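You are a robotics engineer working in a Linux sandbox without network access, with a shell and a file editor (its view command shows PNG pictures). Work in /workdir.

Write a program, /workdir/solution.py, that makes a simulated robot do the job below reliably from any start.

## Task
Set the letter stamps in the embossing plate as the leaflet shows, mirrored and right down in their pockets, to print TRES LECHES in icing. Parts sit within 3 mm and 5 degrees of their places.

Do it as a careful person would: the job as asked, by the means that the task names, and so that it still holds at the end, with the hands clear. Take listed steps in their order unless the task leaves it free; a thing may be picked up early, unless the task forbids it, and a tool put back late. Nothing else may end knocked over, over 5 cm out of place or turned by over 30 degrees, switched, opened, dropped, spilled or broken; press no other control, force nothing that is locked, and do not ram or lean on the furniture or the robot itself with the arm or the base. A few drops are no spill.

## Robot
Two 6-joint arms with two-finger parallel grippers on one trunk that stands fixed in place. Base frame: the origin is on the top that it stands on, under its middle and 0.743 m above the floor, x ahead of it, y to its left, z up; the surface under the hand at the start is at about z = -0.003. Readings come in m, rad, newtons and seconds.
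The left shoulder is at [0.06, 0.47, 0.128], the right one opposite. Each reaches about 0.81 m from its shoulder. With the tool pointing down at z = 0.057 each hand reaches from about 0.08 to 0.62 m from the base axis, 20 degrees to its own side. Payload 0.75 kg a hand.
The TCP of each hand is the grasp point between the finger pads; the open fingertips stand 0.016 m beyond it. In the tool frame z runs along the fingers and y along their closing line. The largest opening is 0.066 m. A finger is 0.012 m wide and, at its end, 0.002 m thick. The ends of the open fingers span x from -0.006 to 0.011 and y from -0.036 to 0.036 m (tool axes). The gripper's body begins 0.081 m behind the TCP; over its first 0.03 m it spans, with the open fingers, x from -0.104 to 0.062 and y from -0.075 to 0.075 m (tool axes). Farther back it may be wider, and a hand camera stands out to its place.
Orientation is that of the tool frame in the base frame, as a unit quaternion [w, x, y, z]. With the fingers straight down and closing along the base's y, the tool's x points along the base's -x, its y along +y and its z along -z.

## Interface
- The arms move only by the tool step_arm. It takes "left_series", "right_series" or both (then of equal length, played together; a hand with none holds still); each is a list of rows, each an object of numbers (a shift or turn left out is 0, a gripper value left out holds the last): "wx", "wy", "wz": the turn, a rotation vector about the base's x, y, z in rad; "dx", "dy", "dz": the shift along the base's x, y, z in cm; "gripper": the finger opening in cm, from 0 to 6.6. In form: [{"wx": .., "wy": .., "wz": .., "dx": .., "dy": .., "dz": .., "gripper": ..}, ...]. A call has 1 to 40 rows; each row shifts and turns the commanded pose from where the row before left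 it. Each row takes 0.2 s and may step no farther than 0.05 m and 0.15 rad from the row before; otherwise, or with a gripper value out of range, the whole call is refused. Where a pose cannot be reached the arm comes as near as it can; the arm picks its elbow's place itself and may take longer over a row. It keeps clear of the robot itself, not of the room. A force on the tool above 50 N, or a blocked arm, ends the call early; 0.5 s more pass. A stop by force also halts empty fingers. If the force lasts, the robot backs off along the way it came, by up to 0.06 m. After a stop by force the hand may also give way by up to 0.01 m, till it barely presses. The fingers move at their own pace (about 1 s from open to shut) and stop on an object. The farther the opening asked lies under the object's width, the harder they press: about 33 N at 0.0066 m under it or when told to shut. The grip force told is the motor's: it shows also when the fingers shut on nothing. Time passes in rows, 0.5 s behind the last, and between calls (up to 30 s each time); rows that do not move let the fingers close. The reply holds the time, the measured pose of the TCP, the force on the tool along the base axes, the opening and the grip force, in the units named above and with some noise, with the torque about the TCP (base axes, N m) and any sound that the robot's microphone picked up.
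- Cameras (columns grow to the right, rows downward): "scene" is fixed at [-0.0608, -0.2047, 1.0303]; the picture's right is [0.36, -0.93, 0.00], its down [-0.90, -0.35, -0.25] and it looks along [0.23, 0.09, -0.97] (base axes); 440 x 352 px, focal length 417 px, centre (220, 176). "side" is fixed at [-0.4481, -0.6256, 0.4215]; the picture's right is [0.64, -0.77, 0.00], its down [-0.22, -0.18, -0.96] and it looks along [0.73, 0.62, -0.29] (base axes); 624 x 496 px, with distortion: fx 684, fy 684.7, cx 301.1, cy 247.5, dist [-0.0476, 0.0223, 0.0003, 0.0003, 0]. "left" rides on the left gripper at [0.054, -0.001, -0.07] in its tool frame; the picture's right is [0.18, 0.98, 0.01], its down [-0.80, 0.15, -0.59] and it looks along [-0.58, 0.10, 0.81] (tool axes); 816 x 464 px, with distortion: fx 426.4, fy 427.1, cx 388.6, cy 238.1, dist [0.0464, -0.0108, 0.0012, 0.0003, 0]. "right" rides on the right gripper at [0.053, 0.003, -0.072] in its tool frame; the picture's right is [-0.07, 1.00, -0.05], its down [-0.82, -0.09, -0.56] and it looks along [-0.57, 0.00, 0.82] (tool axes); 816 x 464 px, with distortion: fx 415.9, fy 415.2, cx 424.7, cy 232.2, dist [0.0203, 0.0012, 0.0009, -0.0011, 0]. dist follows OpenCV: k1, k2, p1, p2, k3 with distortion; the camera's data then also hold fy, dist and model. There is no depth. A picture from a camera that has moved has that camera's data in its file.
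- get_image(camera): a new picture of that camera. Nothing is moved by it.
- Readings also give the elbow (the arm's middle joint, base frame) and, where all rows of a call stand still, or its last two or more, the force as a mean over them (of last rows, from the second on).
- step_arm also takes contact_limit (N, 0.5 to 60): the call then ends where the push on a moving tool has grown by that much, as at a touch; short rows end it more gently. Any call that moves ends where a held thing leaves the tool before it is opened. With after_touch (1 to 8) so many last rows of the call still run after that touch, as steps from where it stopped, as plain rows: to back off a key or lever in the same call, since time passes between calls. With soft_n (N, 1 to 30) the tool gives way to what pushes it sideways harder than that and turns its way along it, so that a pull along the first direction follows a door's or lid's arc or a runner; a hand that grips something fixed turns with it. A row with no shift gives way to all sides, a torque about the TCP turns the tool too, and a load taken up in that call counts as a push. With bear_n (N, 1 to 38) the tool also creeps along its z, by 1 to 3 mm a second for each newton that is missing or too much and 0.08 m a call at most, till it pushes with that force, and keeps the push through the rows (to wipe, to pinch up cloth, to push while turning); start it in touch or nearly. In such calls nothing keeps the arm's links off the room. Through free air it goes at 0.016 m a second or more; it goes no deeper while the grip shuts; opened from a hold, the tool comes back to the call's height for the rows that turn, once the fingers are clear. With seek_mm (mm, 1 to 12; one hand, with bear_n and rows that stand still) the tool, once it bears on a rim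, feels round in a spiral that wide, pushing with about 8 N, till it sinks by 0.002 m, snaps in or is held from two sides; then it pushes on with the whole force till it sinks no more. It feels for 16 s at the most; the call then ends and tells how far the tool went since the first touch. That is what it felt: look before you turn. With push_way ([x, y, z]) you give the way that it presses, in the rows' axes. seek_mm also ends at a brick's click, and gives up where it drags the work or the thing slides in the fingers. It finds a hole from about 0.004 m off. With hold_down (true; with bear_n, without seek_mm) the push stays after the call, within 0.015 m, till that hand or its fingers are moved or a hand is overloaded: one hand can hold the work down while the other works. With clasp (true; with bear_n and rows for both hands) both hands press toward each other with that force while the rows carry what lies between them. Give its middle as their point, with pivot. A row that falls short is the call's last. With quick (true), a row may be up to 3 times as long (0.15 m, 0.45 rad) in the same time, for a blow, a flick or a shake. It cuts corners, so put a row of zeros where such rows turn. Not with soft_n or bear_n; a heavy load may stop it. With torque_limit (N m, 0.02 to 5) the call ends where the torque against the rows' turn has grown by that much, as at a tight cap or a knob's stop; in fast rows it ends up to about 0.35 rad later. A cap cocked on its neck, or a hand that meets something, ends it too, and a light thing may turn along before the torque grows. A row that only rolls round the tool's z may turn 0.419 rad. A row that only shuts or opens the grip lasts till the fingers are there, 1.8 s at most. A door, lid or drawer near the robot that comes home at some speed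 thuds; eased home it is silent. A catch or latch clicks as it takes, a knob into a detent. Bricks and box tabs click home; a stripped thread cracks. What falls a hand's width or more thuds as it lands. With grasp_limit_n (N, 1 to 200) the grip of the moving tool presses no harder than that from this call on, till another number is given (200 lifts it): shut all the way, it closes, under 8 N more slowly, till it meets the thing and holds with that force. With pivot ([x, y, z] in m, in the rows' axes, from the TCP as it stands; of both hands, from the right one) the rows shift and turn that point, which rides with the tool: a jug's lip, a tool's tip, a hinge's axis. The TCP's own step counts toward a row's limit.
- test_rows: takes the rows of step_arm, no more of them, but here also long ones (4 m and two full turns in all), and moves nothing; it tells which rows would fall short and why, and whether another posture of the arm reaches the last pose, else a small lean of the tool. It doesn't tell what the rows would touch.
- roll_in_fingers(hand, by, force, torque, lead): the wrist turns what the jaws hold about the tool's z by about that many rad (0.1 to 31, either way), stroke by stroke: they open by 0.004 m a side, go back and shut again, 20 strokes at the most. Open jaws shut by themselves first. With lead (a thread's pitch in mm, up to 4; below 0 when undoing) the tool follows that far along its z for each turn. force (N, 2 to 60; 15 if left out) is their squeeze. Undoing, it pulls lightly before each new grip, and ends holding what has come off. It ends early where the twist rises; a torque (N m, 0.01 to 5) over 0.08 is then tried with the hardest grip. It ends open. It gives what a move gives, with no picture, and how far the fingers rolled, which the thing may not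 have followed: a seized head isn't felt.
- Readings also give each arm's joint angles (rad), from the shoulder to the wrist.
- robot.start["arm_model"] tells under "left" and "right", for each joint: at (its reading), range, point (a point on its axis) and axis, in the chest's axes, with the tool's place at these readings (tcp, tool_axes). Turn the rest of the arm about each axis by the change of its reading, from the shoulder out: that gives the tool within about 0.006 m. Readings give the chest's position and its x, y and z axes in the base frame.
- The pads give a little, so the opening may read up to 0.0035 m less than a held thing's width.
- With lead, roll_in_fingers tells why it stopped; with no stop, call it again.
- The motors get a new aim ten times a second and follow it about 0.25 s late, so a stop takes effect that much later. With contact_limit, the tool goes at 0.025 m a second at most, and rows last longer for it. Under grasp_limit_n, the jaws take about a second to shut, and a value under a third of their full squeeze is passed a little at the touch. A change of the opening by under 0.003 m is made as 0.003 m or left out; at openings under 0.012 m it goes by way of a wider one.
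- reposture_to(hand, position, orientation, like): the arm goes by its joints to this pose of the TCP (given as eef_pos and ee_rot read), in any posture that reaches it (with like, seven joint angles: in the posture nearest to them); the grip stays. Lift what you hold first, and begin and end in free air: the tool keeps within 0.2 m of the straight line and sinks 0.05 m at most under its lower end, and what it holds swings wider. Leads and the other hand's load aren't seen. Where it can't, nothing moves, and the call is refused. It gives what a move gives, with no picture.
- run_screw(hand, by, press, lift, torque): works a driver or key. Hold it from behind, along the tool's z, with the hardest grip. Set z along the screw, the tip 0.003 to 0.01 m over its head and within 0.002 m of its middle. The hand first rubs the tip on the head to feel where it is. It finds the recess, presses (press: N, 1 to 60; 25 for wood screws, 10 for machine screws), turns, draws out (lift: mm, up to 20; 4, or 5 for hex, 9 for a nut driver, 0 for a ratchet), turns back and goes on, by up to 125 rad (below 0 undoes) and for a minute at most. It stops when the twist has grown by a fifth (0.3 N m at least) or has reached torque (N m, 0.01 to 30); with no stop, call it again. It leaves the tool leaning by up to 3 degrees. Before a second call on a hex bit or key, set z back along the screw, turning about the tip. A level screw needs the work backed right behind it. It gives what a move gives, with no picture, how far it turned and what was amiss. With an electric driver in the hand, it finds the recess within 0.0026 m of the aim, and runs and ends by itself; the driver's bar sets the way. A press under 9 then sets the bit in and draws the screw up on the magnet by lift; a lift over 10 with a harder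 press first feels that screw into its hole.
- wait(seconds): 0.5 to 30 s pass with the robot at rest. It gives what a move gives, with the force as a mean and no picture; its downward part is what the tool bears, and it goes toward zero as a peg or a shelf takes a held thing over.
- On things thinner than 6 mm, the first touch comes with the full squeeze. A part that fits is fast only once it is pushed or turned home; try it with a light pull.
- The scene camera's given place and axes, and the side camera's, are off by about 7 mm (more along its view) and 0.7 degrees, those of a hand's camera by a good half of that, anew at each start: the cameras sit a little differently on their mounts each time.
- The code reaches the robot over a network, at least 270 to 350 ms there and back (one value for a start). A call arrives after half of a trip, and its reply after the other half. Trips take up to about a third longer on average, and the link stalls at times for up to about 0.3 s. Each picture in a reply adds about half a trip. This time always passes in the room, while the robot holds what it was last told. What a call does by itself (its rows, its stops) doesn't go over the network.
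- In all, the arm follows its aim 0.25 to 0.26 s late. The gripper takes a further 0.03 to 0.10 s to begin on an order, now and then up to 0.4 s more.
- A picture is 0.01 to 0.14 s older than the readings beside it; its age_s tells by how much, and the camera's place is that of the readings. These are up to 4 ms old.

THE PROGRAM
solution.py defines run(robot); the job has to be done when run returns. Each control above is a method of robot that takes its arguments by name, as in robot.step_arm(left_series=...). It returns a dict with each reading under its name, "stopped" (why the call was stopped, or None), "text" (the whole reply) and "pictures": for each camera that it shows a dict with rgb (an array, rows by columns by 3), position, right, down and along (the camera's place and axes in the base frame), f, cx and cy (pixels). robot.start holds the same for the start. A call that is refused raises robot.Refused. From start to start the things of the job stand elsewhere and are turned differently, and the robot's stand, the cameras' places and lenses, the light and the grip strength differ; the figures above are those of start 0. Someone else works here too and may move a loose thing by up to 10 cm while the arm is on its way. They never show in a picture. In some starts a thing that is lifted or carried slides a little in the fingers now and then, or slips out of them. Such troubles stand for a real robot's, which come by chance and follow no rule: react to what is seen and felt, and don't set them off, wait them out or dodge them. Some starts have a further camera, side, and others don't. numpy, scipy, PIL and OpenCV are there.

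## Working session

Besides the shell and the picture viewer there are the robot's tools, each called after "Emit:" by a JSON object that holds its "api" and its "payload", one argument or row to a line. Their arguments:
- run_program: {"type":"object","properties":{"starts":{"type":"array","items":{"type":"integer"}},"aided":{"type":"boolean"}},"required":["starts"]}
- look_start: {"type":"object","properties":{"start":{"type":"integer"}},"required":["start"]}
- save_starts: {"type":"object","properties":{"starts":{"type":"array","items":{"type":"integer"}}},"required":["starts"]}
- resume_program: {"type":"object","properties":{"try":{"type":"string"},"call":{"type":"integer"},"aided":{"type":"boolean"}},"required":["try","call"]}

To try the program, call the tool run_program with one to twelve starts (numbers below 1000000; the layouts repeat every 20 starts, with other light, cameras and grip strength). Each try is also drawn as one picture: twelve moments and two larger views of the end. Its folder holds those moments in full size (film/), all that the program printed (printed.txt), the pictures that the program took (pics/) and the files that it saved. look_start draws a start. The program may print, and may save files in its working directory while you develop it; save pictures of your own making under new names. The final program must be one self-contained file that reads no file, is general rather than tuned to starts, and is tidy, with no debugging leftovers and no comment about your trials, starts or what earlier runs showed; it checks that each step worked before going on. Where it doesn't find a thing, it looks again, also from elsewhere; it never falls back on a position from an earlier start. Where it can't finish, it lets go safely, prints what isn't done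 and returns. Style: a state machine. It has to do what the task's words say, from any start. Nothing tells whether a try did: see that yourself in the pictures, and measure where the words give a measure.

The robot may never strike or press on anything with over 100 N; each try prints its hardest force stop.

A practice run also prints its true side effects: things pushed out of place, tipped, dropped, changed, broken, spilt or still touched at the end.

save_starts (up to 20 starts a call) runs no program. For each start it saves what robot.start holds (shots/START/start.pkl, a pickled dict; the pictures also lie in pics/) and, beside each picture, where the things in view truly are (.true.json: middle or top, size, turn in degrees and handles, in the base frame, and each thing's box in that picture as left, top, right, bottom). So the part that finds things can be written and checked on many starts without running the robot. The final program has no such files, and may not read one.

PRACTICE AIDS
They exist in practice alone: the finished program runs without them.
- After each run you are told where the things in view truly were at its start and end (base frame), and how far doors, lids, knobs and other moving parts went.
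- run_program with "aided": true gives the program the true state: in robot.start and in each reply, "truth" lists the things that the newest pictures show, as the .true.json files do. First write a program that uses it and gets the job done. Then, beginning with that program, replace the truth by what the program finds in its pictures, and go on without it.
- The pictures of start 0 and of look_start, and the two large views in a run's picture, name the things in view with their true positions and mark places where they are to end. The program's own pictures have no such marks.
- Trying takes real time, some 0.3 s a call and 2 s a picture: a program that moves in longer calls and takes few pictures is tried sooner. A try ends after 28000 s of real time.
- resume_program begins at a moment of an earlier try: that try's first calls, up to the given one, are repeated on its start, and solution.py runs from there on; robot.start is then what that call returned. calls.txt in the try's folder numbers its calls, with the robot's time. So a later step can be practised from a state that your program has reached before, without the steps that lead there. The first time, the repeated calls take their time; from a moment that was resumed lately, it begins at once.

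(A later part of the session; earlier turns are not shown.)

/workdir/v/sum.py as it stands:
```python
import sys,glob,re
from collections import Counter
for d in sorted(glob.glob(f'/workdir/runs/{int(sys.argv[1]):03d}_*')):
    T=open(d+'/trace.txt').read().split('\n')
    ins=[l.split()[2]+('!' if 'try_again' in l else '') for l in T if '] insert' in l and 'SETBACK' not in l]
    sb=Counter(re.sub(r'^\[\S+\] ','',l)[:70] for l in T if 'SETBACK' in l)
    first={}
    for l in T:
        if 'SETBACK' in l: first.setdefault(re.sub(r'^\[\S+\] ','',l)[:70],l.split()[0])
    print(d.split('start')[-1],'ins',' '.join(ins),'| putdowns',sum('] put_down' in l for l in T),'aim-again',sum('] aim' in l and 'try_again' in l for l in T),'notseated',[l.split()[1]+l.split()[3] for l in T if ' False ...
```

Emit:
{"api": "run_program", "payload": {
  "starts": [40,47,52,55,58,59,41,44]
}}

```text
start 40: the program ran to its end; ended at 1419 s after 826 calls; force stops 0; side effects: none; picture: runs/012_start40/film.png
truly, at the start (base frame, m): embossing plate middle [0.223, 0.034, 0.007], turned -87.0 degrees; letter t stamp middle [0.24, 0.236, 0.015], turned 53.0 degrees; letter r stamp middle [0.249, -0.244, 0.016], turned 23.0 degrees; letter e stamp middle [0.19, -0.393, 0.007], turned -49.0 degrees; letter s stamp middle [0.14, 0.311, 0.016], turned -60.0 degrees; letter l stamp middle [0.21, 0.38, 0.015], turned -97.0 degrees; letter e stamp middle [0.317, -0.32, 0.009], turned 79.0 degrees; letter c stamp middle [0.272, 0.208, 0.016], turned 127.0 degrees; letter h stamp middle [0.14, -0.229, 0.015], turned -91.0 degrees; letter e stamp middle [0.227, 0.334, 0.015], turned -66.0 degrees; letter s stamp middle [0.304, -0.167, 0.016], turned -3.0 degrees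; letter board middle [0.196, -0.233, 0.001], turned -95.0 degrees; letter a stamp middle [0.145, -0.167, 0.016], turned 85.0 degrees; embosser leaflet middle [0.47, -0.034, 0.139], turned -98.0 degrees; stamp board middle [0.231, 0.28, 0.001], turned -99.0 degrees; letter p stamp middle [0.165, 0.228, 0.016], turned -91.0 degrees
truly, at the end (base frame, m): embossing plate middle [0.223, 0.034, 0.007], turned -87.0 degrees; letter t stamp middle [0.253, -0.005, 0.019], turned -87.0 degrees; letter r stamp middle [0.252, 0.022, 0.019], turned -87.0 degrees; letter e stamp middle [0.193, 0.073, 0.019], turned -87.0 degrees; letter s stamp middle [0.249, 0.076, 0.019], turned 93.0 degrees; letter l stamp middle [0.198, -0.035, 0.019], turned -87.0 degrees; letter e stamp middle [0.197, -0.008, 0.019], turned -87.0 degrees; letter c stamp middle [0.195, 0.019, 0.019], turned -87.0 degrees; letter h stamp middle [0.194, 0.046, 0.019], turned -87.0 degrees; letter e stamp middle [0.25, 0.049, 0.019], turned -87.0 degrees; letter s stamp middle [0.191, 0.1, 0.019], turned 93.0 degrees; stamp board middle [0.231, 0.28, 0.001], turned -99.0 degrees; letter p stamp middle [0.165, 0.228, 0.016], turned -91.0 degrees; letter board middle [0.196, -0.233, 0.001], turned -95.0 degrees; letter a stamp middle [0.145, -0.167, 0.016], turned 85.0 degrees
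All stamps of TRES LECHES are set.

start 47: the program ran to its end; ended at 1307 s after 770 calls; force stops 0; side effects: none; picture: runs/012_start47/film.png
truly, at the start (base frame, m): embossing plate middle [0.241, 0.048, 0.001], turned -94.0 degrees; letter t stamp middle [0.223, -0.153, 0.009], turned -94.0 degrees; letter r stamp middle [0.206, 0.268, 0.01], turned -54.0 degrees; letter e stamp middle [0.1, -0.34, 0.001], turned 5.0 degrees; letter s stamp middle [0.343, 0.239, 0.006], turned -146.0 degrees; letter l stamp middle [0.101, 0.276, 0.001], turned 68.0 degrees; letter e stamp middle [0.277, -0.373, 0.001], turned 178.0 degrees; letter c stamp middle [0.286, 0.268, 0.01], turned 51.0 degrees; letter h stamp middle [0.088, -0.165, 0.009], turned 145.0 degrees; letter e stamp middle [0.217, 0.382, 0.005], turned 174.0 degrees; letter s stamp middle [0.195, -0.218, 0.01], turned 50.0 degrees; embosser leaflet middle [0.492, -0.036, 0.121], turned -90.0 degrees; letter p stamp middle [0.177, 0.214, 0.01], turned -86.0 degrees; stamp board middle [0.236, 0.27, -0.005], turned -94.0 degrees; letter board middle [0.175, -0.215, -0.005], turned -99.0 degrees; letter a stamp middle [0.131, -0.147, 0.01], turned 81.0 degrees
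truly, at the end (base frame, m): embossing plate middle [0.242, 0.051, 0.001], turned -94.0 degrees; letter t stamp middle [0.267, 0.009, 0.013], turned -94.0 degrees; letter r stamp middle [0.268, 0.036, 0.013], turned -94.0 degrees; letter e stamp middle [0.216, 0.094, 0.013], turned -94.0 degrees; letter s stamp middle [0.272, 0.09, 0.013], turned -94.0 degrees; letter l stamp middle [0.209, -0.014, 0.013], turned -94.0 degrees; letter e stamp middle [0.211, 0.013, 0.013], turned -94.0 degrees; letter c stamp middle [0.213, 0.04, 0.013], turned -94.0 degrees; letter h stamp middle [0.214, 0.067, 0.013], turned 86.0 degrees; letter e stamp middle [0.27, 0.063, 0.013], turned -94.0 degrees; letter s stamp middle [0.219, 0.121, 0.013], turned 86.0 degrees; stamp board middle [0.234, 0.271, -0.005], turned -93.0 degrees; letter p stamp middle [0.176, 0.214, 0.01], turned -85.0 degrees; letter board middle [0.175, -0.215, -0.005], turned -99.0 degrees; letter a stamp middle [0.131, -0.147, 0.01], turned 81.0 degrees
All stamps of TRES LECHES are set.

start 52: the program ran to its end; ended at 1085 s after 659 calls; force stops 0; side effects: none; picture: runs/012_start52/film.png
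truly, at the start (base frame, m): embossing plate middle [0.36, -0.015, 0.003], turned -80.0 degrees; letter t stamp middle [0.206, 0.263, 0.011], turned -69.0 degrees; letter r stamp middle [0.27, 0.254, 0.011], turned 154.0 degrees; letter e stamp middle [0.29, -0.457, 0.003], turned 117.0 degrees; letter s stamp middle [0.374, 0.126, 0.004], turned -15.0 degrees; letter l stamp middle [0.189, 0.321, 0.011], turned 118.0 degrees; letter e stamp middle [0.391, -0.253, 0.011], turned 158.0 degrees; letter c stamp middle [0.437, -0.3, 0.011], turned 98.0 degrees; letter h stamp middle [0.279, -0.242, 0.011], turned 134.0 degrees; letter e stamp middle [0.255, 0.346, 0.011], turned 63.0 degrees; letter s stamp middle [0.44, -0.186, 0.011], turned -100.0 degrees; letter p stamp middle [0.235, 0.208, 0.011], turned -76.0 degrees; letter a stamp middle [0.311, -0.184, 0.011], turned 93.0 degrees; stamp board middle [0.283, 0.272, -0.003], turned -84.0 degrees; letter board middle [0.368, -0.24, -0.003], turned -87.0 degrees; embosser leaflet middle [0.599, -0.012, 0.132], turned -80.0 degrees
truly, at the end (base frame, m): embossing plate middle [0.364, -0.021, 0.003], turned -80.0 degrees; letter t stamp middle [0.399, -0.055, 0.015], turned -79.0 degrees; letter r stamp middle [0.394, -0.029, 0.016], turned -79.0 degrees; letter e stamp middle [0.344, -0.065, 0.015], turned -80.0 degrees; letter s stamp middle [0.324, 0.04, 0.016], turned -79.0 degrees; letter l stamp middle [0.349, -0.092, 0.015], turned -79.0 degrees; letter e stamp middle [0.389, -0.003, 0.015], turned -80.0 degrees; letter c stamp middle [0.339, -0.039, 0.016], turned -80.0 degrees; letter h stamp middle [0.334, -0.012, 0.015], turned -79.0 degrees; letter e stamp middle [0.329, 0.014, 0.015], turned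 -80.0 degrees; letter s stamp middle [0.384, 0.024, 0.016], turned -80.0 degrees; stamp board middle [0.283, 0.272, -0.003], turned -84.0 degrees; letter board middle [0.368, -0.24, -0.003], turned -87.0 degrees; letter p stamp middle [0.235, 0.208, 0.011], turned -76.0 degrees; letter a stamp middle [0.311, -0.184, 0.011], turned 93.0 degrees
All stamps of TRES LECHES are set.

start 55: the program ran to its end; ended at 1104 s after 653 calls; force stops 0; side effects: none; picture: runs/012_start55/film.png
truly, at the start (base frame, m): embossing plate middle [0.332, 0.069, 0.002], turned -93.0 degrees; letter t stamp middle [0.319, -0.165, 0.01], turned -115.0 degrees; letter r stamp middle [0.221, 0.264, 0.01], turned 124.0 degrees; letter e stamp middle [0.174, -0.211, 0.002], turned -47.0 degrees; letter s stamp middle [0.389, 0.227, 0.01], turned -88.0 degrees; letter l stamp middle [0.383, -0.144, 0.01], turned 137.0 degrees; letter e stamp middle [0.288, -0.265, 0.01], turned 112.0 degrees; letter c stamp middle [0.347, 0.298, 0.01], turned -141.0 degrees; letter h stamp middle [0.143, -0.097, 0.002], turned -101.0 degrees; letter e stamp middle [0.342, 0.371, 0.01], turned -152.0 degrees; letter s stamp middle [0.228, 0.341, 0.01], turned -53.0 degrees; letter a stamp middle [0.269, -0.108, 0.01], turned 83.0 degrees; letter board middle [0.315, -0.172, -0.004], turned -97.0 degrees; letter p stamp middle [0.257, 0.247, 0.01], turned -79.0 degrees; stamp board middle [0.307, 0.308, -0.004], turned -87.0 degrees; embosser leaflet middle [0.585, 0.113, 0.13], turned -89.0 degrees
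truly, at the end (base frame, m): embossing plate middle [0.333, 0.069, 0.002], turned -93.0 degrees; letter t stamp middle [0.358, 0.027, 0.014], turned -93.0 degrees; letter r stamp middle [0.361, 0.054, 0.014], turned -93.0 degrees; letter e stamp middle [0.303, 0.03, 0.014], turned -93.0 degrees; letter s stamp middle [0.309, 0.139, 0.014], turned 87.0 degrees; letter l stamp middle [0.301, 0.003, 0.014], turned -93.0 degrees; letter e stamp middle [0.308, 0.112, 0.014], turned -93.0 degrees; letter c stamp middle [0.305, 0.057, 0.014], turned -93.0 degrees; letter h stamp middle [0.306, 0.085, 0.014], turned 86.0 degrees; letter e stamp middle [0.362, 0.081, 0.014], turned -93.0 degrees; letter s stamp middle [0.364, 0.108, 0.014], turned -93.0 degrees; stamp board middle [0.307, 0.308, -0.004], turned -87.0 degrees; letter p stamp middle [0.257, 0.247, 0.01], turned -79.0 degrees; letter board middle [0.313, -0.174, -0.004], turned -97.0 degrees; letter a stamp middle [0.268, -0.11, 0.01], turned 83.0 degrees
All stamps of TRES LECHES are set.

start 58: the program ran to its end; ended at 1029 s after 627 calls; force stops 0; side effects: none; picture: runs/012_start58/film.png
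truly, at the start (base frame, m): embossing plate middle [0.236, 0.027, 0.008], turned -95.0 degrees; letter t stamp middle [0.232, -0.119, 0.016], turned 70.0 degrees; letter r stamp middle [0.139, 0.259, 0.017], turned -60.0 degrees; letter e stamp middle [0.218, 0.293, 0.016], turned -170.0 degrees; letter s stamp middle [0.305, 0.158, 0.008], turned -126.0 degrees; letter l stamp middle [0.042, 0.252, 0.008], turned -153.0 degrees; letter e stamp middle [0.211, -0.295, 0.016], turned -13.0 degrees; letter c stamp middle [0.123, -0.287, 0.017], turned -48.0 degrees; letter h stamp middle [0.088, -0.207, 0.016], turned -50.0 degrees; letter e stamp middle [0.232, -0.201, 0.016], turned -46.0 degrees; letter s stamp middle [0.321, 0.293, 0.017], turned 73.0 degrees; embosser leaflet middle [0.465, -0.004, 0.141], turned -91.0 degrees; stamp board middle [0.237, 0.286, 0.002], turned -95.0 degrees; letter a stamp middle [0.138, -0.134, 0.016], turned 85.0 degrees; letter p stamp middle [0.173, 0.227, 0.017], turned -87.0 degrees; letter board middle [0.191, -0.202, 0.002], turned -95.0 degrees
truly, at the end (base frame, m): embossing plate middle [0.237, 0.028, 0.008], turned -95.0 degrees; letter t stamp middle [0.261, -0.015, 0.02], turned -95.0 degrees; letter r stamp middle [0.263, 0.012, 0.02], turned -95.0 degrees; letter e stamp middle [0.266, 0.039, 0.02], turned -95.0 degrees; letter s stamp middle [0.214, 0.098, 0.02], turned 85.0 degrees; letter l stamp middle [0.203, -0.037, 0.02], turned -95.0 degrees; letter e stamp middle [0.205, -0.01, 0.02], turned -95.0 degrees; letter c stamp middle [0.208, 0.017, 0.02], turned -95.0 degrees; letter h stamp middle [0.21, 0.043, 0.02], turned -95.0 degrees; letter e stamp middle [0.212, 0.071, 0.02], turned -95.0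 degrees; letter s stamp middle [0.268, 0.066, 0.02], turned -95.0 degrees; stamp board middle [0.236, 0.288, 0.002], turned -94.0 degrees; letter p stamp middle [0.174, 0.229, 0.017], turned -86.0 degrees; letter board middle [0.191, -0.202, 0.002], turned -95.0 degrees; letter a stamp middle [0.138, -0.134, 0.016], turned 85.0 degrees
All stamps of TRES LECHES are set.

start 59: the program ran to its end; ended at 1089 s after 663 calls; force stops 0; side effects: none; picture: runs/012_start59/film.png
truly, at the start (base frame, m): embossing plate middle [0.27, 0.045, 0.005], turned -92.0 degrees; letter t stamp middle [0.314, -0.092, 0.006], turned 125.0 degrees; letter r stamp middle [0.215, 0.318, 0.015], turned 53.0 degrees; letter e stamp middle [0.306, -0.186, 0.014], turned -49.0 degrees; letter s stamp middle [0.353, -0.317, 0.015], turned 122.0 degrees; letter l stamp middle [0.214, 0.458, 0.006], turned -93.0 degrees; letter e stamp middle [0.323, 0.218, 0.014], turned -62.0 degrees; letter c stamp middle [0.225, -0.303, 0.014], turned 179.0 degrees; letter h stamp middle [0.226, -0.247, 0.014], turned -80.0 degrees; letter e stamp middle [0.272, 0.423, 0.006], turned -105.0 degrees; letter s stamp middle [0.333, 0.269, 0.015], turned 11.0 degrees; letter a stamp middle [0.225, -0.171, 0.014], turned 87.0 degrees; letter p stamp middle [0.229, 0.23, 0.015], turned -85.0 degrees; stamp board middle [0.289, 0.288, 0.0], turned -93.0 degrees; letter board middle [0.277, -0.235, 0.0], turned -93.0 degrees; embosser leaflet middle [0.546, 0.059, 0.123], turned -104.0 degrees
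truly, at the end (base frame, m): embossing plate middle [0.27, 0.045, 0.005], turned -91.0 degrees; letter t stamp middle [0.297, 0.004, 0.018], turned -91.0 degrees; letter r stamp middle [0.297, 0.031, 0.018], turned -91.0 degrees; letter e stamp middle [0.243, 0.087, 0.018], turned -91.0 degrees; letter s stamp middle [0.244, 0.114, 0.018], turned 88.0 degrees; letter l stamp middle [0.24, -0.021, 0.018], turned -91.0 degrees; letter e stamp middle [0.241, 0.006, 0.018], turned -91.0 degrees; letter c stamp middle [0.242, 0.033, 0.018], turned -91.0 degrees; letter h stamp middle [0.242, 0.06, 0.018], turned -91.0 degrees; letter e stamp middle [0.298, 0.058, 0.018], turned -91.0 degrees; letter s stamp middle [0.299, 0.085, 0.018], turned 89.0 degrees; stamp board middle [0.289, 0.288, 0.0], turned -93.0 degrees; letter p stamp middle [0.229, 0.23, 0.015], turned -85.0 degrees; letter board middle [0.277, -0.236, 0.0], turned -93.0 degrees; letter a stamp middle [0.224, -0.171, 0.014], turned 87.0 degrees
All stamps of TRES LECHES are set.

start 41: the program ran to its end; ended at 1147 s after 684 calls; force stops 0; side effects: none; picture: runs/012_start41/film.png
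truly, at the start (base frame, m): embossing plate middle [0.355, -0.052, 0.006], turned -98.0 degrees; letter t stamp middle [0.328, -0.237, 0.014], turned 98.0 degrees; letter r stamp middle [0.368, -0.3, 0.014], turned 27.0 degrees; letter e stamp middle [0.202, -0.366, 0.006], turned 110.0 degrees; letter s stamp middle [0.47, 0.126, 0.006], turned 106.0 degrees; letter l stamp middle [0.245, 0.242, 0.014], turned -116.0 degrees; letter e stamp middle [0.339, -0.385, 0.014], turned -109.0 degrees; letter c stamp middle [0.304, 0.248, 0.014], turned -169.0 degrees; letter h stamp middle [0.065, -0.193, 0.006], turned -124.0 degrees; letter e stamp middle [0.41, 0.283, 0.014], turned -97.0 degrees; letter s stamp middle [0.248, 0.337, 0.014], turned 157.0 degrees; letter board middle [0.342, -0.302, 0.0], turned -89.0 degrees; letter p stamp middle [0.265, 0.173, 0.014], turned -88.0 degrees; letter a stamp middle [0.282, -0.238, 0.014], turned 91.0 degrees; stamp board middle [0.331, 0.23, 0.0], turned -96.0 degrees; embosser leaflet middle [0.623, -0.055, 0.137], turned -88.0 degrees
truly, at the end (base frame, m): embossing plate middle [0.357, -0.05, 0.006], turned -98.0 degrees; letter t stamp middle [0.379, -0.094, 0.018], turned -97.0 degrees; letter r stamp middle [0.383, -0.067, 0.019], turned -97.0 degrees; letter e stamp middle [0.386, -0.04, 0.018], turned -98.0 degrees; letter s stamp middle [0.338, 0.02, 0.018], turned 82.0 degrees; letter l stamp middle [0.32, -0.113, 0.018], turned -98.0 degrees; letter e stamp middle [0.335, -0.006, 0.018], turned -98.0 degrees; letter c stamp middle [0.327, -0.06, 0.018], turned -98.0 degrees; letter h stamp middle [0.331, -0.033, 0.018], turned -98.0 degrees; letter e stamp middle [0.324, -0.087, 0.018], turned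 -97.0 degrees; letter s stamp middle [0.39, -0.013, 0.018], turned -97.0 degrees; letter board middle [0.342, -0.302, 0.0], turned -89.0 degrees; letter a stamp middle [0.282, -0.238, 0.014], turned 91.0 degrees; stamp board middle [0.331, 0.23, 0.0], turned -96.0 degrees; letter p stamp middle [0.265, 0.173, 0.014], turned -88.0 degrees
All stamps of TRES LECHES are set.

start 44: the program ran to its end; ended at 1163 s after 668 calls; force stops 0; side effects: none; picture: runs/012_start44/film.png
truly, at the start (base frame, m): embossing plate middle [0.325, 0.013, 0.008], turned -86.0 degrees; letter t stamp middle [0.327, 0.312, 0.017], turned -87.0 degrees; letter r stamp middle [0.123, 0.228, 0.009], turned -146.0 degrees; letter e stamp middle [0.226, 0.301, 0.017], turned 136.0 degrees; letter s stamp middle [0.341, 0.177, 0.017], turned 121.0 degrees; letter l stamp middle [0.273, -0.245, 0.017], turned -127.0 degrees; letter e stamp middle [0.479, -0.306, 0.008], turned 69.0 degrees; letter c stamp middle [0.238, -0.298, 0.017], turned -47.0 degrees; letter h stamp middle [0.24, 0.262, 0.017], turned -40.0 degrees; letter e stamp middle [0.399, -0.161, 0.017], turned -115.0 degrees; letter s stamp middle [0.316, -0.249, 0.017], turned 142.0 degrees; letter a stamp middle [0.258, -0.196, 0.017], turned 93.0 degrees; stamp board middle [0.245, 0.234, 0.003], turned -83.0 degrees; letter board middle [0.318, -0.255, 0.003], turned -87.0 degrees; letter p stamp middle [0.196, 0.166, 0.017], turned -75.0 degrees; embosser leaflet middle [0.541, 0.008, 0.127], turned -91.0 degrees
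truly, at the end (base frame, m): embossing plate middle [0.326, 0.012, 0.008], turned -86.0 degrees; letter t stamp middle [0.357, -0.026, 0.02], turned -86.0 degrees; letter r stamp middle [0.355, 0.001, 0.021], turned -86.0 degrees; letter e stamp middle [0.353, 0.028, 0.02], turned -86.0 degrees; letter s stamp middle [0.351, 0.055, 0.021], turned -86.0 degrees; letter l stamp middle [0.303, -0.057, 0.02], turned -86.0 degrees; letter e stamp middle [0.301, -0.03, 0.02], turned -86.0 degrees; letter c stamp middle [0.299, -0.003, 0.021], turned -86.0 degrees; letter h stamp middle [0.297, 0.024, 0.02], turned 94.0 degrees; letter e stamp middle [0.295, 0.051, 0.02], turned -86.0 degrees; letter s stamp middle [0.293, 0.078, 0.021], turned -86.0 degrees; letter board middle [0.317, -0.256, 0.003], turned -87.0 degrees; stamp board middle [0.244, 0.234, 0.003], turned -83.0 degrees; letter a stamp middle [0.258, -0.197, 0.017], turned 93.0 degrees; letter p stamp middle [0.195, 0.166, 0.017], turned -75.0 degrees
All stamps of TRES LECHES are set.
```

```bash
cd /workdir && cp -r src /tmp/src_012 && python3 v/sum.py 12 && grep -h "examine\|final False" runs/012_*/trace.txt | cut -c1-160; du -sh runs; df -h . | tail -1
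```

```text
40 ins 11 10 12 9 11 10 23 10 9 17 | putdowns 4 aim-again 0 notseated ['820S'] lost ['[590-597]'] surveys 0 text 0 test 28 []
41 ins 8 13! 11 16 10 37 15 9 9 13 13 | putdowns 0 aim-again 0 notseated [] lost ['[96-101]', '[102-105]'] surveys 0 text 0 test 6 []
44 ins 12 10 12 10 8 10 12 14 12 10 | putdowns 1 aim-again 0 notseated [] lost [] surveys 0 text 0 test 0 [('[253-258]', 'grasp SETBACK stamp E did not lie as it had been seen', 1)]
47 ins 12 10 13 22! 11! 14 9 8 10 12 18 16 | putdowns 1 aim-again 0 notseated ['764E', '764S'] lost [] surveys 0 text 0 test 52 []
52 ins 15 13 15 10 17 11 12 11 10 10 | putdowns 0 aim-again 0 notseated [] lost ['[236-239]'] surveys 0 text 0 test 0 [('[104-115]', 'grasp SETBACK the fingers did not get down beside stamp T', 1), ('[228-233]', 'grasp SETBACK stamp E did not lie as it had been seen', 1)]
55 ins 11 11 12 11 8 12 12 12 12 11 | putdowns 0 aim-again 0 notseated ['647S'] lost ['[311-314]'] surveys 0 text 0 test 24 [('[303-308]', 'grasp SETBACK stamp L did not lie as it had been seen', 1)]
58 ins 11 14 8 8 8 10 10 23 13 9 | putdowns 0 aim-again 0 notseated ['621S'] lost ['[110-113]'] surveys 0 text 0 test 0 [('[102-107]', 'grasp SETBACK stamp T did not lie as it had been seen', 1)]
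59 ins 9 14 10 11 11 8 9 14 12 11 | putdowns 1 aim-again 0 notseated ['647L', '657S'] lost [] surveys 0 text 0 test 10 []
[316-317] decide left cost 14.8/6.7 final False w 20 open 34 pitch 10 to (120.0 110.0 5.1) yaw 30 tilt 0 cpu 0 -> grasp
[393-400] locate E (312.7 -320.2 7.6) yaw 79 tilt 90 read False cpu 5 -> examine
[401-416] examine E (312.0 -318.3 7.7) yaw 79 tilt 90 read True cpu 41 -> decide
[417-418] decide right cost 43.9/0.0 final False w 20 open 34 pitch 90 to (300.0 -100.0 8.1) yaw -30 tilt 90 cpu 3 -> grasp
[451-452] decide right cost 11.8/1.4 final False w 20 open 34 pitch 60 to (300.0 -100.0 8.7) yaw 120 tilt 20 cpu 2 -> grasp
[666-667] decide right cost 22.4/14.1 final False w 20 open 34 pitch 10 to (120.0 -50.0 5.1) yaw -120 tilt 0 cpu 1 -> grasp
[146-151] locate R (119.1 228.5 9.0) yaw -159 tilt 90 read False cpu 2 -> examine
[152-167] examine R (119.0 228.3 7.8) yaw -41 tilt 90 read True cpu 8 -> decide
[168-169] decide left cost 13.0/1.4 final False w 24 open 38 pitch 60 to (200.0 80.0 10.5) yaw 60 tilt 20 cpu 5 -> grasp
[567-568] decide right cost 27.7/19.2 final False w 20 open 34 pitch 20 to (130.0 -50.0 0.2) yaw -120 tilt 0 cpu 1 -> grasp
[318-319] decide left cost 21.9/13.3 final False w 20 open 34 pitch 20 to (170.0 110.0 4.3) yaw 0 tilt 0 cpu 1 -> grasp
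3.2G	runs
/dev/vda        252G  4.9G   77G   6% /
```

View /workdir/runs/012_start40/film.png

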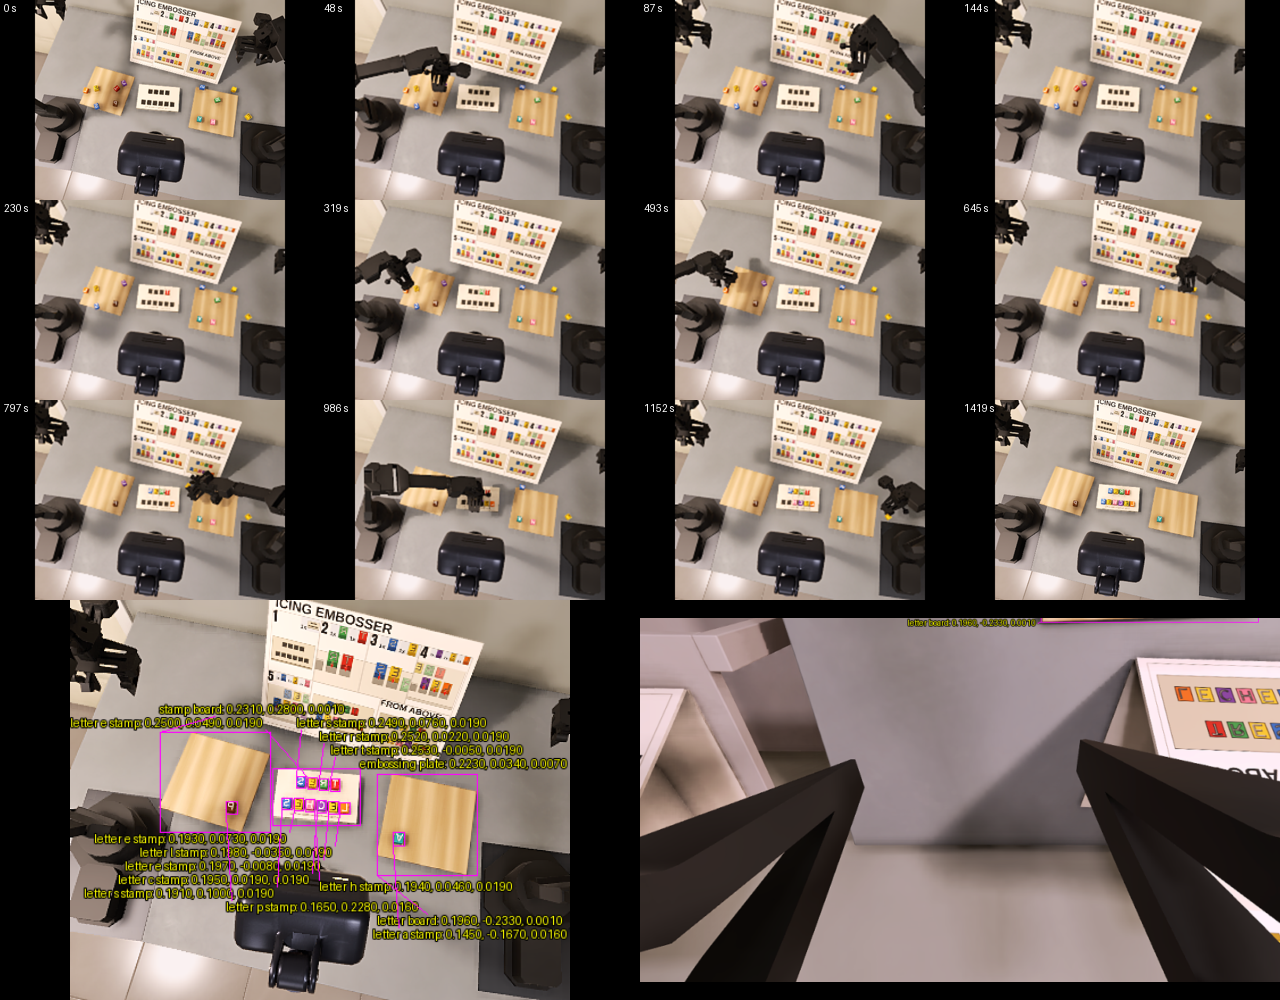

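```bash
cd /workdir
grep -v '^   seat' runs/012_start52/trace.txt | grep "release\|insert\|calibrate\|SETBACK\|decide" | cut -c1-420; cat v/ins.py
```

```text
[3-5] prepare (516.4 -27.7 0.0) yaw -81 tilt 62(220.0) cpu 2 -> calibrate
[6-95] calibrate (352.9 -17.2 11.9) yaw -80 tilt 0 E2.0P0.7(251.0 343.7) S2.6(364.3 126.2) E2.2P0.3(383.0 -255.5) H2.4(269.0 -243.5) A2.4(302.0 -185.0) E2.1(279.5 -458.0) T2.1(200.8 262.7) S2.1(426.5 -189.5) R2.0(264.5 253.0) T0.8L1.2(183.5 320.5) C2.0(428.8 -304.3) P1.8(227.8 208.0) spots 1696 cpu 16 -> choose
[96-101] locate T (201.6 261.8 10.6) yaw -68 tilt 0 read True cpu 1 -> decide
[102-103] decide left cost 2.5/0.6 final True w 24 open 38 pitch 20 to (387.4 -52.3 13.9) yaw -80 tilt 0 cpu 0 -> grasp
[104-115] grasp SETBACK the fingers did not get down beside stamp T
[118-121] locate T (201.4 261.8 10.7) yaw -69 tilt 0 read True cpu 8 -> decide
[122-123] decide left cost 3.0/0.6 final True w 24 open 38 pitch 20 to (387.4 -52.3 13.9) yaw -80 tilt 0 cpu 0 -> grasp
[141-148] aim hold (0.0 0.4 -0.3)(1.3 -0.2 -0.1) w 0.0226 miss (-0.1 -0.1 0.0)(0.9 0.9 16.8) cpu 1 -> insert
[149-163] insert 15 (-1.1 -0.4 -0.1) (1.1 0.7 16.3) (0.9 1.2 13.4) (1.5 0.9 12.8) (1.9 0.5 12.6) (1.1 0.9 9.9) (1.4 0.5 9.6) (1.5 0.8 8.4) (0.9 1.2 7.6) (-0.0 0.2 7.9) (-0.1 0.2 6.9) (-0.2 0.1 6.7) (0.1 -0.2 6.7) (0.4 -0.4 4.5) (0.2 -0.3 1.8) (0.5 -0.5 0.6) cpu 0 -> release
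[164-168] release plate (353.0 -17.6 12.1) yaw -80 tilt 0 cpu 0 -> choose
[169-174] locate R (266.2 252.0 9.1) yaw 153 tilt 0 read True cpu 2 -> decide
[175-176] decide left cost 1.6/0.6 final True w 24 open 38 pitch 20 to (382.8 -26.2 14.1) yaw -80 tilt 0 cpu 0 -> grasp
[194-201] aim hold (0.6 0.5 0.1)(0.1 -0.1 -2.8) w 0.0226 miss (-0.3 -0.2 -0.2)(-0.4 0.6 13.6) cpu 1 -> insert
[202-214] insert 13 (-1.5 -0.8 0.2) (-0.4 0.7 10.1) (-0.4 0.7 10.1) (-0.2 0.5 8.8) (-0.2 0.4 7.7) (-0.1 0.3 6.0) (0.3 0.0 4.5) (0.1 0.2 2.9) (0.1 0.2 2.0) (0.4 -0.2 1.9) (0.9 -0.9 1.7) (1.4 -1.6 1.7) (2.0 -2.5 2.0) (2.4 -3.1 2.0) cpu 0 -> release
[215-219] release plate (357.7 -20.8 11.7) yaw -81 tilt 0 cpu 0 -> choose
[220-225] locate E (252.8 344.3 9.1) yaw 62 tilt 0 read True cpu 1 -> decide
[226-227] decide left cost 0.7/0.2 final True w 24 open 38 pitch 10 to (383.2 -2.9 13.6) yaw -81 tilt 0 cpu 0 -> grasp
[228-233] grasp SETBACK stamp E did not lie as it had been seen
[240-245] locate E (382.6 -255.9 9.5) yaw 157 tilt 1 read True cpu 1 -> decide
[246-247] decide right cost 1.0/0.2 final True w 24 open 38 pitch 10 to (383.2 -2.9 13.6) yaw -81 tilt 0 cpu 0 -> grasp
[265-272] aim hold (-0.2 0.3 -0.3)(0.3 -0.0 0.3) w 0.0226 miss (0.3 -0.1 0.0)(0.2 -1.0 12.6) cpu 1 -> insert
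[273-287] insert 15 (0.8 0.5 0.3) (0.5 -0.5 10.4) (0.7 -0.7 8.9) (1.1 -0.1 8.5) (-0.3 -1.1 6.1) (-0.3 -1.1 6.1) (0.1 -0.7 6.1) (-0.0 -0.7 5.9) (0.5 0.9 6.2) (0.5 0.9 6.2) (-0.2 0.3 5.7) (-0.1 0.3 5.6) (0.2 -0.1 2.2) (0.3 -0.1 0.6) (0.4 0.1 -0.3) (0.8 0.7 -0.3) cpu 0 -> release
[288-292] release plate (357.6 -21.8 11.6) yaw -80 tilt 0 cpu 0 -> choose
[293-298] locate S (432.1 -189.2 8.6) yaw 80 tilt 0 read True cpu 0 -> decide
[299-300] decide right cost 1.7/0.6 final True w 24 open 38 pitch 20 to (378.5 22.7 14.0) yaw 100 tilt 0 cpu 0 -> grasp
[318-325] aim hold (0.6 0.4 -0.4)(-1.9 -0.0 -1.2) w 0.0226 miss (-0.2 0.3 -0.1)(-0.4 -0.4 12.8) cpu 1 -> insert
[326-335] insert 10 (-0.3 -0.1 0.2) (0.3 -0.0 10.6) (0.8 0.5 10.8) (1.4 1.1 10.0) (1.2 1.2 9.2) (1.2 1.1 7.6) (-0.5 -1.1 5.0) (-0.6 -1.1 5.0) (-0.7 -0.9 2.8) (-0.4 -0.6 0.7) (0.1 0.1 -0.3) cpu 0 -> release
[336-340] release plate (357.0 -21.6 11.6) yaw -80 tilt 0 cpu 0 -> choose
[341-348] locate L (185.8 320.1 9.8) yaw 118 tilt 0 read True cpu 1 -> decide
[349-350] decide left cost 4.9/2.8 final True w 24 open 38 pitch 30 to (340.6 -92.9 13.3) yaw -80 tilt 0 cpu 0 -> grasp
[368-375] aim hold (0.1 0.1 -0.3)(-0.1 -0.2 -1.3) w 0.0226 miss (0.1 0.1 0.2)(1.2 -0.1 14.0) cpu 1 -> insert
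[376-392] insert 17 (-0.8 0.2 0.2) (1.8 -0.7 12.9) (1.6 -0.2 10.3) (1.4 0.2 7.9) (1.5 0.2 7.9) (1.2 0.2 7.2) (-0.1 0.2 6.4) (-0.2 -0.1 6.6) (-0.1 -0.4 6.6) (0.1 -0.7 6.6) (0.2 -0.8 6.6) (-0.2 -0.1 5.3) (-0.4 0.4 4.4) (-0.4 0.8 1.5) (-0.2 -0.2 1.3) (0.1 -0.9 1.3) (0.4 -1.4 1.3) (0.8 -2.6 1.1) cpu 0 -> release
[393-397] release plate (357.3 -22.1 11.5) yaw -80 tilt 0 cpu 0 -> choose
[398-405] locate E (279.8 -459.6 2.9) yaw 116 tilt 0 read True cpu 1 -> decide
[406-407] decide right cost 0.2/0.2 final True w 24 open 38 pitch 0 to (336.6 -66.8 13.6) yaw -80 tilt 0 cpu 0 -> grasp
[425-432] aim hold (0.2 0.5 -0.2)(-0.7 -0.2 0.1) w 0.0226 miss (-0.2 -0.3 -0.1)(-0.8 0.6 14.3) cpu 1 -> insert
[433-443] insert 11 (-0.0 -0.4 0.2) (-1.0 0.5 10.8) (-0.9 0.2 9.6) (-0.4 0.2 7.6) (-0.6 0.1 6.7) (-0.6 0.1 6.7) (0.1 0.6 5.5) (0.3 0.3 4.2) (0.1 0.4 2.5) (0.3 0.4 -0.1) (0.4 0.4 -0.2) (0.4 0.5 -0.3) cpu 0 -> release
[444-448] release plate (357.6 -22.7 11.4) yaw -80 tilt 0 cpu 0 -> choose
[449-454] locate C (429.1 -303.6 9.5) yaw 97 tilt 0 read True cpu 0 -> decide
[455-456] decide right cost 0.0/0.0 final True w 24 open 38 pitch 0 to (332.4 -40.9 13.5) yaw -80 tilt 0 cpu 0 -> grasp
[474-481] aim hold (-0.9 -0.1 0.2)(-0.7 0.0 0.5) w 0.0226 miss (0.3 0.2 0.1)(0.9 -1.6 12.7) cpu 1 -> insert
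[482-493] insert 12 (0.0 0.2 0.0) (0.9 -1.8 10.4) (0.8 -1.5 9.9) (1.1 -1.2 8.6) (0.4 -0.1 8.7) (0.2 0.6 8.1) (0.4 0.7 6.9) (0.4 0.7 6.9) (-0.1 -0.6 4.5) (0.1 -0.7 3.3) (-1.1 -1.3 0.2) (-1.1 -1.3 0.1) (-1.0 -1.3 0.1) cpu 0 -> release
[494-498] release plate (356.6 -24.5 11.9) yaw -80 tilt 1 cpu 0 -> choose
[499-504] locate H (270.7 -242.7 9.0) yaw 134 tilt 0 read True cpu 0 -> decide
[505-506] decide right cost 0.0/0.0 final True w 24 open 38 pitch 0 to (326.7 -16.1 13.6) yaw -80 tilt 1 cpu 0 -> grasp
[524-531] aim hold (-0.4 -0.1 0.1)(-0.5 0.1 0.3) w 0.0226 miss (0.4 -0.1 0.0)(0.2 0.1 15.7) cpu 1 -> insert
[532-542] insert 11 (1.0 -0.3 0.2) (-0.3 -0.5 11.9) (0.0 -0.1 11.0) (0.2 0.3 8.9) (0.1 0.2 7.2) (0.3 0.3 6.0) (0.4 0.3 5.9) (0.7 0.1 5.6) (0.6 0.2 5.6) (0.7 0.4 5.4) (0.7 0.4 5.4) (0.7 0.6 -0.5) cpu 0 -> release
[543-547] release plate (356.8 -23.8 11.8) yaw -80 tilt 1 cpu 0 -> choose
[548-555] locate E (211.8 254.6 10.8) yaw 62 tilt 0 read True cpu 1 -> decide
[556-557] decide left cost 0.0/0.0 final True w 24 open 38 pitch 0 to (322.2 11.2 13.5) yaw -80 tilt 1 cpu 0 -> grasp
[575-582] aim hold (0.8 0.1 -0.1)(-0.5 -0.4 0.1) w 0.0226 miss (0.2 -0.5 0.2)(1.1 0.3 13.9) cpu 1 -> insert
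[583-592] insert 10 (-0.1 -0.2 0.1) (1.2 0.2 12.7) (1.2 0.6 10.0) (1.2 0.4 9.0) (-0.2 0.1 7.1) (-0.1 0.2 7.0) (0.4 -0.3 6.5) (0.3 -0.2 4.1) (0.2 -0.2 3.0) (0.3 -0.3 1.2) (0.5 -0.8 1.1) cpu 0 -> release
[593-597] release plate (356.6 -22.1 11.6) yaw -80 tilt 1 cpu 0 -> choose
[598-603] locate S (369.1 122.7 1.2) yaw -16 tilt 0 read True cpu 0 -> decide
[604-605] decide left cost 0.0/0.0 final True w 24 open 38 pitch 0 to (317.4 39.6 13.1) yaw -80 tilt 1 cpu 0 -> grasp
[623-630] aim hold (-0.0 0.5 0.4)(-0.6 0.5 -0.2) w 0.0226 miss (-0.8 0.0 -0.1)(-0.4 -0.8 14.3) cpu 1 -> insert
[631-640] insert 10 (-0.8 -0.1 0.1) (-0.0 -0.2 11.4) (-0.3 0.1 8.7) (1.0 0.9 6.6) (-0.1 0.6 6.1) (0.2 -0.2 6.1) (0.2 -0.2 5.7) (0.1 -0.2 4.1) (-0.1 -0.3 1.1) (-0.0 -0.3 -0.1) (0.1 -0.3 -0.1) cpu 0 -> release
[641-645] release plate (357.2 -23.1 11.9) yaw -80 tilt 0 cpu 0 -> choose
import sys
exec(open('/workdir/v/lib.py').read())
L=load(sys.argv[1]);a,b=map(int,sys.argv[2:4])
q0=None
for i in range(a,b+1):
    n,k,r=L[i]
    if n!='step_arm' or 'pose' not in k: print(i,n);continue
    h='left' if 'left_series' in k else 'right'
    q=np.delete(np.array(r[h+'_joint angles']),2)
    if q0 is None: q0=q;p0=k['pose'][:3,3]
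    print(i,len(k[h+'_series']),'goal',np.round((k['goal'][:3,3]-p0)*1e3,1),'at',np.round((k['pose'][:3,3]-p0)*1e3,1),'dq',np.round((q-q0)*1e3).astype(int),'lead',np.round(k['lead']*1e3).astype(int),'F',r[h+'_contact_force'])
```

```bash
cd /workdir && export OMP_NUM_THREADS=1; python3 v/ins.py 12_52 105 140; grep "seat.*False" runs/012_*/trace.txt runs/010_*/trace.txt
```

```text
105 25 goal [ 0.7 -0.6 -5.4] at [0. 0. 0.] dq [0 0 0 0 0 0] lead [ 28   5  24 -50 -41  57] F [3.5, -4.9, 2.0]
106 step_arm
107 6 goal [  2.6  -5.3 -21.8] at [  3.3  -4.3 -13.9] dq [  4  51  24   6 -83   3] lead [ 19  18  24 -52 -47  64] F [1.3, -0.3, 4.9]
108 6 goal [  3.9  -8.5 -31.2] at [  4.   -7.4 -30.6] dq [  -3  103   61   51 -181  -48] lead [ 26  25  22 -73 -48  90] F [-0.2, -0.1, 5.3]
109 get_image
110 step_arm
111 6 goal [  5.9 -11.  -44.8] at [  6.1 -10.5 -45.3] dq [  -5  171   75   81 -253  -96] lead [  38   26   19 -103  -40  128] F [-0.3, -1.3, 4.8]
112 6 goal [  6.9 -13.5 -52.3] at [  7.7 -12.2 -51.2] dq [ -21  202   80  128 -286 -157] lead [ 28  34  17 -96 -43 114] F [0.3, -1.3, 5.9]
113 6 goal [  7.5 -15.1 -57. ] at [  8.7 -14.  -57.1] dq [ -15  230   82  133 -317 -150] lead [ 20  35  15 -91 -42 108] F [2.4, 0.0, 4.7]
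114 6 goal [  8.2 -17.  -62.7] at [  7.7 -14.5 -60.5] dq [  -9  246   85  135 -329 -149] lead [  15   50   15 -101  -60  121] F [0.1, 1.1, 5.0]
115 6 goal [  8.8 -18.6 -67.4] at [  7.7 -14.5 -60.5] dq [  -9  246   85  135 -329 -149] lead [   6   89   16 -123 -104  146] F [0.8, 1.4, 5.6]
116 7 goal [  7.7 -14.5 -36.6] at [  3.4 -16.4 -41.7] dq [   0  180   48  114 -218 -117] lead [  16   60   12 -100  -90  126] F [0.9, -0.1, -7.8]
117 7 goal [  7.7 -14.5 -12.7] at [  6.2 -19.2 -12.5] dq [ -5 103 -11  86 -97 -89] lead [ 17  51  16 -67 -84  87] F [0.1, -0.9, -6.7]
118 test_rows
119 25 goal [-5.  -2.   7.8] at [-9.5 -7.   6.5] dq [   70   202  -205   -45   304 -2830] lead [-12  52   9   6 -67   3] F [-2.8, 6.1, -3.4]
120 step_arm
121 get_image
122 test_rows
123 test_rows
124 test_rows
125 7 goal [ 3.  -6.5 -5.3] at [ 4.4 -9.6 -0.1] dq [  -50    24     0   116   -45 -3275] lead [-18  58  24   0 -92   4] F [5.1, -5.6, 2.2]
126 step_arm
127 6 goal [  4.9 -11.3 -19.4] at [  7.3 -12.3 -11.2] dq [  -43    63    21   117  -113 -3275] lead [-20  77  21  -7 -99  11] F [0.7, 0.3, 4.2]
128 7 goal [  6.2 -14.5 -28.8] at [  4.5 -14.3 -29.4] dq [   -2   124    43    82  -181 -3219] lead [-23  81  15   9 -95  -5] F [0.7, -0.8, 6.4]
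129 get_image
130 step_arm
131 6 goal [  8.5 -18.5 -40.2] at [  7.7 -16.8 -41.1] dq [    0   183    45    86  -230 -3236] lead [ -22   81   12    1 -100    7] F [-0.3, 1.0, 5.0]
132 6 goal [  9.5 -21.  -47.8] at [  9.2 -20.6 -46.3] dq [    0   211    50   114  -272 -3278] lead [ -24   88   11    4 -104   -9] F [1.0, 0.2, 4.9]
133 4 goal [ 10.1 -22.6 -52.5] at [  9.6 -21.7 -51.3] dq [    7   236    52   109  -298 -3254] lead [ -21   89    9   -8 -103   11] F [0.2, 1.6, 4.5]
134 5 goal [ 10.9 -24.6 -58.1] at [ 11.6 -23.7 -56.5] dq [    9   264    52   119  -324 -3269] lead [ -22   87   10  -20 -107   22] F [0.1, 1.0, 4.4]
135 4 goal [ 11.5 -26.2 -62.8] at [ 11.7 -26.2 -61.4] dq [   11   286    57   142  -356 -3299] lead [ -24   87    9  -16 -101    9] F [1.8, 0.4, 2.8]
136 step_arm
137 7 goal [ 11.6 -26.2 -36. ] at [  8.2 -26.2 -41.1] dq [   19   213    22    96  -242 -3229] lead [-15  66   1  -9 -89  16] F [1.1, -0.5, -7.3]
138 7 goal [ 11.6 -26.2 -10.4] at [ 11.7 -29.5 -11.7] dq [   16   143   -42    67  -117 -3208] lead [-13  50   8   4 -85   3] F [-0.3, -1.6, -6.9]
139 test_rows
140 14 goal [ 197.2 -339.8  -10.4] at [ 195.5 -343.6  -30.4] dq [   93  1353 -1653    58   288 -3238] lead [ -9  33 -30  16 -21   2] F [-10.9, 16.0, -1.9]
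runs/012_start40/trace.txt:   seat 820 9 S False (-0.4 0.1 -0.1)(0.0 0.0 -0.0) 0.99 0.97
runs/012_start47/trace.txt:   seat 764 8 E False (0.0 -0.2 -0.3)(-0.0 0.0 -0.3) 0.91 0.00
runs/012_start47/trace.txt:   seat 764 9 S False (0.0 0.0 0.0)(0.0 0.0 0.0) 0.00 0.00
runs/012_start55/trace.txt:   seat 647 9 S False (-0.9 -0.5 -0.3)(-0.1 0.1 -0.6) 0.95 0.89
runs/012_start58/trace.txt:   seat 621 9 S False (-1.0 -0.4 0.3)(-0.1 0.1 -1.3) 0.95 0.94
runs/012_start59/trace.txt:   seat 647 4 L False (-0.8 -1.2 -0.2)(-0.1 0.1 -0.0) 0.94 0.98
runs/012_start59/trace.txt:   seat 657 9 S False (-0.1 -0.1 0.1)(-0.0 0.0 -0.4) 0.97 0.00
runs/010_start43/trace.txt:   seat 421 4 L False (3.0 -1.0 -0.6)(-0.1 0.1 2.5) 0.83 0.91
runs/010_start43/trace.txt:   seat 682 4 L False (-0.8 -0.4 -0.3)(-0.1 0.2 2.1) 0.64 0.75
runs/010_start45/trace.txt:   seat 265 2 E False (5.1 0.4 0.0)(0.2 0.4 1.4) 0.91 0.93
runs/010_start45/trace.txt:   seat 536 7 H False (0.5 4.3 -2.7)(1.1 0.0 -2.0) 0.49 0.25
runs/010_start45/trace.txt:   seat 714 9 S False (-0.0 0.3 -0.5)(0.0 0.0 1.7) 0.11 0.02
runs/010_start45/trace.txt:   seat 730 9 S False (-0.1 0.0 0.4)(-0.0 0.0 -0.2) 1.00 0.00
runs/010_start49/trace.txt:   seat 550 8 E False (5.5 1.7 -0.3)(0.4 0.1 1.7) 0.92 0.93
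```

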